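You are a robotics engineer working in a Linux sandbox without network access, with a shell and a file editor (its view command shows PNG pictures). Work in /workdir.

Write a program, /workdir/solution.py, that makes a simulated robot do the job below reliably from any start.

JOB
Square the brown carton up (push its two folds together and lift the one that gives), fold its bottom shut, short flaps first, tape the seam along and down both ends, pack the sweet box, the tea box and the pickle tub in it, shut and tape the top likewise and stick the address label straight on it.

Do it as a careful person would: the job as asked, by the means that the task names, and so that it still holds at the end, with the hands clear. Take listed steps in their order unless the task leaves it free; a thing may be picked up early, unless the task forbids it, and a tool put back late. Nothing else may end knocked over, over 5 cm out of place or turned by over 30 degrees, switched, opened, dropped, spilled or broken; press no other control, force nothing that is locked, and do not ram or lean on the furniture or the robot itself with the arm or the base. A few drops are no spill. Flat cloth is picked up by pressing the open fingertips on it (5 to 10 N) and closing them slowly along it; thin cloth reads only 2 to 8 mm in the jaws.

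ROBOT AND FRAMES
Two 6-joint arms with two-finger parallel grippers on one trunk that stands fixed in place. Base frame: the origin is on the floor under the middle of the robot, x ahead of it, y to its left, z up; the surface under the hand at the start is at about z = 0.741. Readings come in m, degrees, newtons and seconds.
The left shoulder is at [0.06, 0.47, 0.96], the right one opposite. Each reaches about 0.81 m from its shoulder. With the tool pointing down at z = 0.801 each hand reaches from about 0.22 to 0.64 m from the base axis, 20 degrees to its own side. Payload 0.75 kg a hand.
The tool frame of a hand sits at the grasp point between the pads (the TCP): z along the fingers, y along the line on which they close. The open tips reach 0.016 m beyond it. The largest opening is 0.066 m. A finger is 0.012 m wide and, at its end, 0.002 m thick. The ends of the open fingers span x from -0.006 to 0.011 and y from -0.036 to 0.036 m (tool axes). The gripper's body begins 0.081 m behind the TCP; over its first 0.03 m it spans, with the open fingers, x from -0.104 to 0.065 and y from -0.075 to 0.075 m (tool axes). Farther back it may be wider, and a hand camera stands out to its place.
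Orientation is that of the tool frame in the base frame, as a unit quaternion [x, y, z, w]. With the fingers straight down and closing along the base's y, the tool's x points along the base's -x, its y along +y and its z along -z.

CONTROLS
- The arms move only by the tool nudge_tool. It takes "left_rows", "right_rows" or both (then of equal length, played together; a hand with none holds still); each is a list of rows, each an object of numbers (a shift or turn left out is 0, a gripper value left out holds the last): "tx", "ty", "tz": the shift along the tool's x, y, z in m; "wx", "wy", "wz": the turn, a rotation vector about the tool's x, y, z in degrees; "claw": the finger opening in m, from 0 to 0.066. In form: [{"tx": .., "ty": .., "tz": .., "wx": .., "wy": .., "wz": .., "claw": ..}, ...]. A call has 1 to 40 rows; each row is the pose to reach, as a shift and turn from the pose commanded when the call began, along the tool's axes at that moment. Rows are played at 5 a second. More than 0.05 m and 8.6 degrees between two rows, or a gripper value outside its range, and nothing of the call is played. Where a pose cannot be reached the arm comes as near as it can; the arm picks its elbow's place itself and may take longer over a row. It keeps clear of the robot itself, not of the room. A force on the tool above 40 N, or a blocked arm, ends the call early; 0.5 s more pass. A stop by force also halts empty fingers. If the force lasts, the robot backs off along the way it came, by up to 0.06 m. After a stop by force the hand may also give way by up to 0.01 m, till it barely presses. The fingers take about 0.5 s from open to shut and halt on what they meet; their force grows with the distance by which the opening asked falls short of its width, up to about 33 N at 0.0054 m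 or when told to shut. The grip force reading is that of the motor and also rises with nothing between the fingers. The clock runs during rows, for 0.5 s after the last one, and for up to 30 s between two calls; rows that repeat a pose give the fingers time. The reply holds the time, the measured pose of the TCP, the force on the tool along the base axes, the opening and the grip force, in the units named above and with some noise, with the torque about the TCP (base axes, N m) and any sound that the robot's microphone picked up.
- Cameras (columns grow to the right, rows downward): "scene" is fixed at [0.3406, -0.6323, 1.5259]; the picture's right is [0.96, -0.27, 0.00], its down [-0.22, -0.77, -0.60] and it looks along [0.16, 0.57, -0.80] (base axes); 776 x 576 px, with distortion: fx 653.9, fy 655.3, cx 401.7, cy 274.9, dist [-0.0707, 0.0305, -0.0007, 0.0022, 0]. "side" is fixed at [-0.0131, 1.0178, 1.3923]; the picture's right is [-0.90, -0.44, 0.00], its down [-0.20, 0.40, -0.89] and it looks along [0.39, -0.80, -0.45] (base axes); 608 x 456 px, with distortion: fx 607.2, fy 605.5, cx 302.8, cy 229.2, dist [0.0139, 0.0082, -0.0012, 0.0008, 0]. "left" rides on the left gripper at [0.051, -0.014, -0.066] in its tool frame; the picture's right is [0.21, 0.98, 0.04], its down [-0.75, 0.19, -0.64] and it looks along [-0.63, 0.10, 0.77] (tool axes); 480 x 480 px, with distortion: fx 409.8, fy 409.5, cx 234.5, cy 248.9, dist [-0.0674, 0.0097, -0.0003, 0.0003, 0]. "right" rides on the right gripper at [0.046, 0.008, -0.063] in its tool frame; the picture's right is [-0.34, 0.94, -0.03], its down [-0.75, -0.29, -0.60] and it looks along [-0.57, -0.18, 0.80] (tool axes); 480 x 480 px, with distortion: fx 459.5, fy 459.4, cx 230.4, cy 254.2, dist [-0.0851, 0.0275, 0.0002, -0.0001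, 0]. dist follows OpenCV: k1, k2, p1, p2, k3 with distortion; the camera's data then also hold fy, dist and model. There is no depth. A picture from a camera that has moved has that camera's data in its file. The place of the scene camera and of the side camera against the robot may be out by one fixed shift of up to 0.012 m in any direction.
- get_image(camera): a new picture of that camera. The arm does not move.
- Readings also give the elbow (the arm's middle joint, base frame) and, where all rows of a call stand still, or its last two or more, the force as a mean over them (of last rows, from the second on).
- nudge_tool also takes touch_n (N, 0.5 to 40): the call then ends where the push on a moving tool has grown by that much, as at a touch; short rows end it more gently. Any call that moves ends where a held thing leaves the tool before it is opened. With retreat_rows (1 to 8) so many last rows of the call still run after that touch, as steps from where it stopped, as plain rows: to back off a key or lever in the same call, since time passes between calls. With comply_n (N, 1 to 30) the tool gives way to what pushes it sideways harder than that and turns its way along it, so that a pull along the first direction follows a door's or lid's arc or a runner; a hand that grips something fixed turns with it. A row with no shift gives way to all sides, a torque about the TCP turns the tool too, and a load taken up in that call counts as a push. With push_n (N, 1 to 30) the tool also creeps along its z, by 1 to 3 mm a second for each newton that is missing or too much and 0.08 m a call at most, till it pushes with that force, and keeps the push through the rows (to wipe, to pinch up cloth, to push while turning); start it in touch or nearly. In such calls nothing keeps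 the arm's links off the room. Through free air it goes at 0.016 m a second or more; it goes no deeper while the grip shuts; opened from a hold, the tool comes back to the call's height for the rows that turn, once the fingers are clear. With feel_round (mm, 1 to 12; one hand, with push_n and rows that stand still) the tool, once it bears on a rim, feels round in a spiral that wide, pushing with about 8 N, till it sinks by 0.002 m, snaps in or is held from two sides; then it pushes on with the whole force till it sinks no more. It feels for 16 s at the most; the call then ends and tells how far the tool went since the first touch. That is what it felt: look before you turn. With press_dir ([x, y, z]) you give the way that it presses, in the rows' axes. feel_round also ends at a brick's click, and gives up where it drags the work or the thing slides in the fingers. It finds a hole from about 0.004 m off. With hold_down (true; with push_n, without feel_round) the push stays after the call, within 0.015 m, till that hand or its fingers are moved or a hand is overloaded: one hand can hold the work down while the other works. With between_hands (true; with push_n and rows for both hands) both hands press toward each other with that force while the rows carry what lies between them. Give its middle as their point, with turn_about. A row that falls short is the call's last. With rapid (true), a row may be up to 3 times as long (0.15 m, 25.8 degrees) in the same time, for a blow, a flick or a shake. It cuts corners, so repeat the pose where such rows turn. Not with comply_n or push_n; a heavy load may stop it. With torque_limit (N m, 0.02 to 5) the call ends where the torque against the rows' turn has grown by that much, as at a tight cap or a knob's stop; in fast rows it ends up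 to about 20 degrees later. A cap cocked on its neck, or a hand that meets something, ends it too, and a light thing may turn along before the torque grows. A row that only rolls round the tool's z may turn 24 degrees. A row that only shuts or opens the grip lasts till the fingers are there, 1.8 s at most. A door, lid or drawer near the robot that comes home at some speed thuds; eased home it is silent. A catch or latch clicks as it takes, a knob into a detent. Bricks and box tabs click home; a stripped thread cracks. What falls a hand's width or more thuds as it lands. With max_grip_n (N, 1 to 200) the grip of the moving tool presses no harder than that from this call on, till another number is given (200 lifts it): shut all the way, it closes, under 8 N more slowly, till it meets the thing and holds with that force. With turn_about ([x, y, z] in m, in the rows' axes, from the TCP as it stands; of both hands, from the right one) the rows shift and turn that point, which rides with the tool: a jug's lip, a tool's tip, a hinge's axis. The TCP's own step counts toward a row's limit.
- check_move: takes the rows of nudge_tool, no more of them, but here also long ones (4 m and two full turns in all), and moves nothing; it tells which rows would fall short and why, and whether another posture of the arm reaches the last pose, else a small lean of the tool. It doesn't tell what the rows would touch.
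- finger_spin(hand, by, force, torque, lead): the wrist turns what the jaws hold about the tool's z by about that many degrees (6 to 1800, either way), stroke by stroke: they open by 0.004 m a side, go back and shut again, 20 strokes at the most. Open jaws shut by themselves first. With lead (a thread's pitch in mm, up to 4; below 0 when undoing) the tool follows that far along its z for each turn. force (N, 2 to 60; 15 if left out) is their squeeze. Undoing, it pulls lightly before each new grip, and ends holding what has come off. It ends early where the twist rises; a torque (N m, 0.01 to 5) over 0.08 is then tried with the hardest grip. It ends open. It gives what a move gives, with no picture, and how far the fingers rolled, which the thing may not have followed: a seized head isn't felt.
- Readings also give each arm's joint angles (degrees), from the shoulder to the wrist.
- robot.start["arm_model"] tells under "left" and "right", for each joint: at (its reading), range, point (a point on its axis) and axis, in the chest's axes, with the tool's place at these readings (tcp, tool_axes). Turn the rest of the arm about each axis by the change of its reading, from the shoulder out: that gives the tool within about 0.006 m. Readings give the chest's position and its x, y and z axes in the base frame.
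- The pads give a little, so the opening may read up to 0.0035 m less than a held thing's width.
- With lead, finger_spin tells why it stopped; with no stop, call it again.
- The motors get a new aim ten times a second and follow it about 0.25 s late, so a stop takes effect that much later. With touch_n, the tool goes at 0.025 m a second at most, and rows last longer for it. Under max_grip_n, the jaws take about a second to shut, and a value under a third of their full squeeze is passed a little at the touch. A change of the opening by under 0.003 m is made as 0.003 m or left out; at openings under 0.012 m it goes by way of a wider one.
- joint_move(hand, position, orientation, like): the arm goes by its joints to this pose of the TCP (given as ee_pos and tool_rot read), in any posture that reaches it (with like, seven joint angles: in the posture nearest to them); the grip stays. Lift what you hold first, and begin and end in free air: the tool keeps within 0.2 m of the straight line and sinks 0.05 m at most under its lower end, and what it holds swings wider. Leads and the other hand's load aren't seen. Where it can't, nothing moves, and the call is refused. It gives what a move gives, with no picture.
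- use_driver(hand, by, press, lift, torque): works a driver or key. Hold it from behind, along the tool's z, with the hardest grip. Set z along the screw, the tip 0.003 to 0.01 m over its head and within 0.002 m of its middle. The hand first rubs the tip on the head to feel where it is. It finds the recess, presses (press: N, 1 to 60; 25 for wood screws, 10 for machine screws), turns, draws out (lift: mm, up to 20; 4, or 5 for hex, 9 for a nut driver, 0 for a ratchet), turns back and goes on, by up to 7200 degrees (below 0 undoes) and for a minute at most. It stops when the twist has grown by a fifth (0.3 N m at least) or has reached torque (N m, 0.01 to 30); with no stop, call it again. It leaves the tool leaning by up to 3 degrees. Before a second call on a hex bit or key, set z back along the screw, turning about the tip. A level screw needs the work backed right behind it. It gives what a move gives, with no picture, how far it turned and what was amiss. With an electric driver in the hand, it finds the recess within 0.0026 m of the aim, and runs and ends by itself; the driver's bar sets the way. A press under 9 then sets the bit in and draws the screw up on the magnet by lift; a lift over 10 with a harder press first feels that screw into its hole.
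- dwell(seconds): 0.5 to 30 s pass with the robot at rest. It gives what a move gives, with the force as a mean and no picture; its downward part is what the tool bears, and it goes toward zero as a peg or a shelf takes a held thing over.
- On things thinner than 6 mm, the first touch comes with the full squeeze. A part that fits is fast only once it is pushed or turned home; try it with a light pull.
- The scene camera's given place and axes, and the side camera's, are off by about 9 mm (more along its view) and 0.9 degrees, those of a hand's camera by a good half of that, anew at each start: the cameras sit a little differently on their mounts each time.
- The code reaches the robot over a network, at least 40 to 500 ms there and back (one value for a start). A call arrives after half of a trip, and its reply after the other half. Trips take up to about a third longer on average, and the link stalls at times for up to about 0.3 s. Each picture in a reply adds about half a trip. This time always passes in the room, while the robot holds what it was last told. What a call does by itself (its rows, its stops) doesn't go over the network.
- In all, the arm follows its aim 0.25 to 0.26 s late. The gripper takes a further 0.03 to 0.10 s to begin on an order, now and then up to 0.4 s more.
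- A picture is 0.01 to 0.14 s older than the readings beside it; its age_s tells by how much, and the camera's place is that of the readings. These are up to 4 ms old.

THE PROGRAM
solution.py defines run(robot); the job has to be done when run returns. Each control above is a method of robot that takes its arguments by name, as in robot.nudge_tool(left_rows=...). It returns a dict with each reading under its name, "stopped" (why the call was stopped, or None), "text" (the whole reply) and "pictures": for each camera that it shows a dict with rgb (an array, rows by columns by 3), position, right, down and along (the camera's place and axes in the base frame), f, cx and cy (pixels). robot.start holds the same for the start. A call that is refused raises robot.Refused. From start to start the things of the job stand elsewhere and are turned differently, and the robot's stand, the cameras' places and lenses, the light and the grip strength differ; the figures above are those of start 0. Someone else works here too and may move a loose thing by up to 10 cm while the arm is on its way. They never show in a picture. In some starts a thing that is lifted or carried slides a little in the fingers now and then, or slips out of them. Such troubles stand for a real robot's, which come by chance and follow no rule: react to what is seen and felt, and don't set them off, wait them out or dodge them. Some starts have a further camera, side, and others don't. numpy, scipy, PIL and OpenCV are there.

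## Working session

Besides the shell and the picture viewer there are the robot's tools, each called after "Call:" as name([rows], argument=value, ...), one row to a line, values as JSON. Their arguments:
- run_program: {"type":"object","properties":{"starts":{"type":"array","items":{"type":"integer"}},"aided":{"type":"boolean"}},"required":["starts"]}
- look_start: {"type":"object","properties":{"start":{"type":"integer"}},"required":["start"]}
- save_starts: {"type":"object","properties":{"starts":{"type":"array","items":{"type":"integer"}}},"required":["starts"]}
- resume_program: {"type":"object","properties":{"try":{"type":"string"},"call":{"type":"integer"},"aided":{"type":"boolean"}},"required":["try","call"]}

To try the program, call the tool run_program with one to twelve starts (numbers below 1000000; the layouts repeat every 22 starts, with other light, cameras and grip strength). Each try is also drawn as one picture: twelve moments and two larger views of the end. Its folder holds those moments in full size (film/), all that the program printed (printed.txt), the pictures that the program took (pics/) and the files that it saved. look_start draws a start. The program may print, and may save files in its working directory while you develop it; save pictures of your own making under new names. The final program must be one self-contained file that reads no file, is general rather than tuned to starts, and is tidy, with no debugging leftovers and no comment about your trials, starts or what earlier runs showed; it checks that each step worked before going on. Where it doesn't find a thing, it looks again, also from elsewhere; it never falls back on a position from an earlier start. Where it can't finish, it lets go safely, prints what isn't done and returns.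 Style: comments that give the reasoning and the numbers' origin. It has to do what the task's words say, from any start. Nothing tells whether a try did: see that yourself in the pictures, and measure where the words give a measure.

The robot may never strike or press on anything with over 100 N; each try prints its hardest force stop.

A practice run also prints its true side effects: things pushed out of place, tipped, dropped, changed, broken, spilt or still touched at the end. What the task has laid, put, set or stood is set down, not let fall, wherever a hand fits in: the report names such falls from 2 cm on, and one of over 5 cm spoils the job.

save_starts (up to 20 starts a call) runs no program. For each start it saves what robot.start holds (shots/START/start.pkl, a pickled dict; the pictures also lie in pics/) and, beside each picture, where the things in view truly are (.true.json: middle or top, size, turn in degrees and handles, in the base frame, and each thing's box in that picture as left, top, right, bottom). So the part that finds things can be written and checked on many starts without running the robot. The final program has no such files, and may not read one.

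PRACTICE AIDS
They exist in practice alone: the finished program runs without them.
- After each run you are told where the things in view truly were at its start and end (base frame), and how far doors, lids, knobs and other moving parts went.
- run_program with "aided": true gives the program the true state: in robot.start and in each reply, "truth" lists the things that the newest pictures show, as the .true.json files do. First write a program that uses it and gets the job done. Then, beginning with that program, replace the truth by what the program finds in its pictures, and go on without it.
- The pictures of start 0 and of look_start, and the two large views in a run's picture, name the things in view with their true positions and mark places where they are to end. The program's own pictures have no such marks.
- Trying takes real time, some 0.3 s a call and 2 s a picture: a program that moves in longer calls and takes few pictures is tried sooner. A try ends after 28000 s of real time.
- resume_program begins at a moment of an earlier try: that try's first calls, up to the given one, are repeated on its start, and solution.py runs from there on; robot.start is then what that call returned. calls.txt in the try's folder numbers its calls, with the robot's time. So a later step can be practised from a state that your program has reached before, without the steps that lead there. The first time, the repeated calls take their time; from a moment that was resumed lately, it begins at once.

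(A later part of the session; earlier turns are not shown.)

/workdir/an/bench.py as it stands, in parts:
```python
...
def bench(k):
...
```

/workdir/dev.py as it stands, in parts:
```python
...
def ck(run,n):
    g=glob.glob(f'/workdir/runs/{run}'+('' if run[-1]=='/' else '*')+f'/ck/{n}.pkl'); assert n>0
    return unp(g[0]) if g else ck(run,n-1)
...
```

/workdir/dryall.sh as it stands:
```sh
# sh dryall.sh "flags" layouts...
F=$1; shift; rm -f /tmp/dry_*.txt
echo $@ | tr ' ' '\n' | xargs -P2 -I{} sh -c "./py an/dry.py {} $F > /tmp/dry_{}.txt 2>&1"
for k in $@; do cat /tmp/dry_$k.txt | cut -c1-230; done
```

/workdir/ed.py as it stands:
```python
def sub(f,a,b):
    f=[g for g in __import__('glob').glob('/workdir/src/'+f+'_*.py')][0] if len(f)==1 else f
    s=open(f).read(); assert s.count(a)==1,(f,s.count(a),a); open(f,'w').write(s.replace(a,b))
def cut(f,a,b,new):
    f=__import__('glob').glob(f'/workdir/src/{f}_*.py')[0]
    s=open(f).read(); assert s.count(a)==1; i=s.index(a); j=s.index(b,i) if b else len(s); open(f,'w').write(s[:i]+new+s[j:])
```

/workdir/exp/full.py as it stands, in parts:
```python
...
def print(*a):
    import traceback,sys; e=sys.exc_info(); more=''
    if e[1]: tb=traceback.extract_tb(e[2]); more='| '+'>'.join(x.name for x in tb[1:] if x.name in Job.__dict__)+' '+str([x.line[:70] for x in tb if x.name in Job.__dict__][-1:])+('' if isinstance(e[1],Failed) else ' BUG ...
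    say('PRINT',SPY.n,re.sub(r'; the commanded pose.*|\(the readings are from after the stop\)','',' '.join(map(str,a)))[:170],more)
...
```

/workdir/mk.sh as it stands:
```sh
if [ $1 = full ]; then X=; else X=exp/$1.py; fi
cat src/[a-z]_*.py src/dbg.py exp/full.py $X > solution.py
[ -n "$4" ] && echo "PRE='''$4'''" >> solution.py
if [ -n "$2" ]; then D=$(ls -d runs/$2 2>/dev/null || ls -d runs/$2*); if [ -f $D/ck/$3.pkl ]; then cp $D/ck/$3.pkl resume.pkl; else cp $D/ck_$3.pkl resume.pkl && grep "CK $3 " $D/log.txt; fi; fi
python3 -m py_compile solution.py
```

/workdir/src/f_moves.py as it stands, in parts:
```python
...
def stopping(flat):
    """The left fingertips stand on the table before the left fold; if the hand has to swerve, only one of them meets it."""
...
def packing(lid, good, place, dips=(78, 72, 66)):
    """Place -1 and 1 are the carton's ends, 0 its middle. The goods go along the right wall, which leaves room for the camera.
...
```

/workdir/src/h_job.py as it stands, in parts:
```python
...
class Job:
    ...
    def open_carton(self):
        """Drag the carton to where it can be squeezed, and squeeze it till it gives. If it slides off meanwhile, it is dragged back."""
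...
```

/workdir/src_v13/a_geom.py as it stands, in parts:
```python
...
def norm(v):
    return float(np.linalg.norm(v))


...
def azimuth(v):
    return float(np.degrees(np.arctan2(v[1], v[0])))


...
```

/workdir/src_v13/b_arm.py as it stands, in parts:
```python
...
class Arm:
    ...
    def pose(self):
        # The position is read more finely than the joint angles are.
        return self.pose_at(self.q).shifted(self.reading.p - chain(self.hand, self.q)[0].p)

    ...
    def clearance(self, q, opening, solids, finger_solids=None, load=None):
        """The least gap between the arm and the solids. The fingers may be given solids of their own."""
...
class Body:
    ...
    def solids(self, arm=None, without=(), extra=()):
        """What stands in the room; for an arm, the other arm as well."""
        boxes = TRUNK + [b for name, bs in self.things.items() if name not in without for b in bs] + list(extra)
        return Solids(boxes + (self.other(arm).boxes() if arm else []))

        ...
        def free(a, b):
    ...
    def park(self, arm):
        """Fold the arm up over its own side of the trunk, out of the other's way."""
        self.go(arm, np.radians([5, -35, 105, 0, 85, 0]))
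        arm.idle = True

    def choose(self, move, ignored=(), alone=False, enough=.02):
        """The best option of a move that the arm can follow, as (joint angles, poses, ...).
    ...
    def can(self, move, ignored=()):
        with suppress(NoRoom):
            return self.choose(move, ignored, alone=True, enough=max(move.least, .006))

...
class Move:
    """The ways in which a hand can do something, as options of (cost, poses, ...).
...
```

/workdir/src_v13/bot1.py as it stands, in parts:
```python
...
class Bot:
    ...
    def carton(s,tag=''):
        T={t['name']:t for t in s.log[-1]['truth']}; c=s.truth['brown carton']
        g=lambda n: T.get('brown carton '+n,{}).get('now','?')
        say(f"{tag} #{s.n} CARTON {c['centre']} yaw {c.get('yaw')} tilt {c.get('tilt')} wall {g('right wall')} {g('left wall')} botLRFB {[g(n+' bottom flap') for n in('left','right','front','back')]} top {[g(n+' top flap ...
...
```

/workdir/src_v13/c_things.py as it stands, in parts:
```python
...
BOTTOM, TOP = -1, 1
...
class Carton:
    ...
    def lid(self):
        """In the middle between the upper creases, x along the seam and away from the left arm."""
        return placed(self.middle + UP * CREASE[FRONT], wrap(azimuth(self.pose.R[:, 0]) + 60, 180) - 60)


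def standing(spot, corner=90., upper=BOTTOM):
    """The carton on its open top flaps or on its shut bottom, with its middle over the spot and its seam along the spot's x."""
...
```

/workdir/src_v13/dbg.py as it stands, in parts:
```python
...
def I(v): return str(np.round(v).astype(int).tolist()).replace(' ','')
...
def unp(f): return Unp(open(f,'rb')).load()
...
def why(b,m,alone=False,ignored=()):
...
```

```bash
cd /workdir; cat > /tmp/e.py <<'E'
from ed import sub, cut
sub('h','''            self.open_carton()
            if not body.can(raising''','''            self.open_carton()
            body.park(self.left)
            if not body.can(raising''')
E
./py /tmp/e.py; cat > an/pk.py <<'E'
from dev import *
for d in sorted(glob.glob('runs/07[367]*/ck_s10.pkl')):
    job=unp(d)[2]; c=job.bench.carton; print(d[5:16],I((c.lid.p-standing(job.plan.fill,upper=TOP).lid.p)*1e3),round(azimuth(c.lid.R[:,0])-azimuth(job.plan.fill.R[:,0])),I(list(c.flaps[k] for k in c.upper_flaps)),end=' ')
    import dev; out=[]; dev.say=lambda *a:out.append(a[2].split(' p=')[0].replace('gap ','').replace('to ',''))
    for good,place in zip(job.bench.goods,(1,-1,0)): why(job.body,packing(c.lid,good,place),True)
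    print(' | '.join(out))
E
./py an/pk.py; cat > /tmp/q.py <<'E'
from dev import *
job=ck('077_start75/',190)[2]; b=job.body
print(I(job.left.pose.p*1e3),I(job.right.pose.p*1e3),job.left.idle,job.right.idle, job.left.clearance(job.left.q,job.left.width,b.solids(job.left)))
p=b.choose(stopping(job.bench.carton))[0]; print(job.left.clearance(p[0],job.left.width,b.solids(job.left)),I(np.degrees(job.left.q)),I(np.degrees(p[0])))
E
./py /tmp/q.py; ./py an/calls.py 077_start75/ 180 191 both| cut -c1-150
```

```text
073_start25 [-2,2,1] 0 [0,0,-45,-46] opt1 f1 0.007 carton at 6/7 | opt6 f1 0.008 carton at 6/7 | opt4 f1 0.018 carton at 6/7
073_start26 [2,5,1] 1 [0,0,-45,-47] opt3 f1 0.008 carton at 6/7 | opt6 f1 0.008 carton at 6/7 | opt4 f1 0.018 carton at 6/7
073_start27 [-3,1,0] 0 [0,0,-45,-45] opt1 f1 0.007 carton at 6/7 | opt8 f1 0.006 carton at 6/7 | opt4 f0 0.018 carton at 6/7
073_start35 [1,-2,1] 1 [0,0,-46,-45] opt1 f1 0.007 carton at 6/7 | opt6 f1 0.008 carton at 6/7 | opt4 f1 0.018 carton at 6/7
073_start37 [1,1,1] -2 [0,0,-46,-45] opt1 f1 0.008 carton at 6/7 | opt8 f1 0.005 carton at 6/7 | opt4 f1 0.018 carton at 6/7
073_start42 [6,2,2] 1 [0,0,-44,-43] opt3 f1 0.008 carton at 6/7 | opt12 f1 0.006 carton at 6/7 | opt6 f1 0.018 carton at 6/7
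076_start38 [-1,1,0] 0 [0,0,-46,-45] opt3 f1 0.008 carton at 6/7 | opt6 f1 0.008 carton at 6/7 | opt4 f0 0.019 carton at 6/7
076_start46 [3,0,1] -1 [0,0,-46,-44] opt1 f0 0.007 carton at 6/7 | opt12 f1 0.003 carton at 6/7 | opt4 f0 0.018 carton at 6/7
076_start51 [-1,1,-1] -3 [0,0,-46,-44] opt3 f1 0.007 carton at 6/7 | opt12 f1 0.005 carton at 6/7 | opt6 f1 0.018 carton at 6/7
076_start56 [2,1,1] 0 [0,0,-44,-47] opt3 f1 0.009 carton at 6/7 | opt6 f1 0.006 carton at 6/7 | opt4 f1 0.018 carton at 6/7
077_start38 [0,-1,0] 1 [0,0,-46,-45] opt3 f1 0.008 carton at 6/7 | opt8 f1 0.007 carton at 6/7 | opt4 f0 0.019 carton at 6/7
077_start56 [6,0,2] 1 [0,0,-44,-47] opt3 f1 0.009 carton at 6/7 | opt6 f1 0.007 carton at 6/7 | opt4 f1 0.018 carton at 6/7
077_start68 [2,0,0] -1 [0,0,-45,-42] opt1 f0 0.006 carton at 6/7 | opt13 f1 0.003 carton at 6/7 | opt4 f0 0.018 carton at 6/7
077_start73 [1,-2,0] -3 [0,0,-46,-42] opt3 f1 0.006 carton at 6/7 | opt16 f1 -0.001 carton at 6/7 | opt6 f1 0.018 carton at 6/7
077_start75 [3,2,0] 1 [0,0,-46,-46] opt3 f1 0.008 carton at 6/7 | opt7 f1 0.014 carton at 6/7 | opt4 f1 0.018 carton at 6/7
077_start76 [-1,1,0] 0 [0,0,-46,-45] opt3 f1 0.006 carton at 6/7 | opt6 f1 0.007 carton at 6/7 | opt4 f1 0.019 carton at 6/7
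077_start77 [-2,-1,-2] 0 [0,0,-45,-45] opt3 f1 0.009 carton at 6/7 | opt6 f1 0.007 carton at 6/7 | opt4 f0 0.018 carton at 6/7
077_start87 [1,2,1] 0 [0,0,-44,-47] opt3 f1 0.010 carton at 6/7 | opt6 f1 0.009 carton at 6/7 | opt4 f0 0.018 carton at 6/7
[443,-46,984] [510,-379,786] True True 0.055170945823192596
0.011127877980470657 [47,32,75,54,33,64] [40,62,42,18,62,123]
180 n l13 [541,23,741] F[-2,2,-2] w66 r13 [532,-380,844] F[5,1,0] w66 C[510,-97,735] y-91 t0 w2 [0,0,0,?]  
181 n l4 [540,40,795] F[4,-2,-3] w66 r4 [529,-400,898] F[-1,-1,-4] w66 C[510,-97,735] y-91 t0 w2 [0,?,0,?]  
182 j l0 [608,84,879] F[3,-3,-2] w66 r0 [529,-400,898] F[0,0,-4] w66 C[510,-97,735] y-91 t0 w2 [?,0,?,?]  
183 j l0 [442,-61,978] F[7,-7,-1] w66 r0 [529,-400,898] F[0,0,-4] w66 C[510,-97,735] y-91 t0 w2 [0,0,0,0]  
184 d l0 [442,-61,978] F[6,-7,-1] w66 r0 [529,-400,898] F[0,0,-4] w66 C[510,-97,735] y-91 t0 w2 [0,0,0,0]  
185 g left C[510,-97,735] y-91 t0 w2 [0,0,0,0]  
186 j l0 [442,-61,978] F[6,-6,-1] w66 r0 [394,-272,983] F[6,1,0] w66 C[510,-97,735] y-91 t0 w2 [0,0,0,0]  
187 d l0 [442,-61,978] F[6,-7,-1] w66 r0 [393,-271,984] F[6,1,1] w66 C[510,-97,735] y-91 t0 w2 [0,0,0,0]  
188 g right C[510,-97,735] y-91 t0 w2 [0,0,0,0]  
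189 g scene C[510,-97,735] y-91 t0 w2 [0,0,0,0]  
190 j l0 [442,-61,978] F[7,-6,0] w66 r0 [510,-371,772] F[-7,-1,2] w66 C[510,-97,735] y-91 t0 w2 [0,0,0,0]  
191 n l0 [442,-61,978] F[6,-7,-2] w66 r2 [509,-371,770] F[0,0,-2] w66 C[510,-97,735] y-91 t0 w2 [0,0,0,0]  
```

```bash
cd /workdir; cat > /tmp/e.py <<'E'
from ed import sub, cut
sub('b','g + .12 * norm((q - end) * lever)','g + growth * norm((q - end) * lever)')
sub('b','''        if free(start, goal):
            return []
        for count in (40, 100, 300, 600):
''','''        for count, growth in ((0, .12), (40, .12), (100, .12), (300, .06), (600, .03)):
''')
sub('f','def packing(lid, good, place, dips=(78, 72, 66)):','def packing(lid, good, place, dips=(78, 72, 66), least=-.006):')
sub('f','''on its inner edge first.
    """''','''on its inner edge first.
    It may brush the flaps, which yield.
    """''')
sub('f',"""    return Move('left', good.size[1], options, [good.name], ['table'], least=0.)""","""    return Move('left', good.size[1], options, [good.name], ['table'], least=least)""")
sub('g','packing(carton.lid, good, place) for','packing(carton.lid, good, place, least=0.) for')
E
./py /tmp/e.py; rm -rf src_v14; cp -r src src_v14; sh dryall.sh "-r" 8 2 7 2>&1 | tail -5; rm -f resume.pkl; sh mk.sh full
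```

```text
8 OK bottom [340,-40,-18] bend [360,-60,-65] flat [360,-120,-87] fill [360,40,-18] top [320,-160,-55] | t=1184 n=533 cpu=67
2 OK bottom [400,-100,-25] bend [360,-60,-58] flat [400,-180,-64] fill [340,-40,5] top [380,-140,-18] | t=1114 n=497 cpu=40
7 OK bottom [400,-60,-25] bend [380,-120,-72] flat [420,-180,-72] fill [340,-40,-2] top [400,-80,-25] | t=1176 n=536 cpu=45
```

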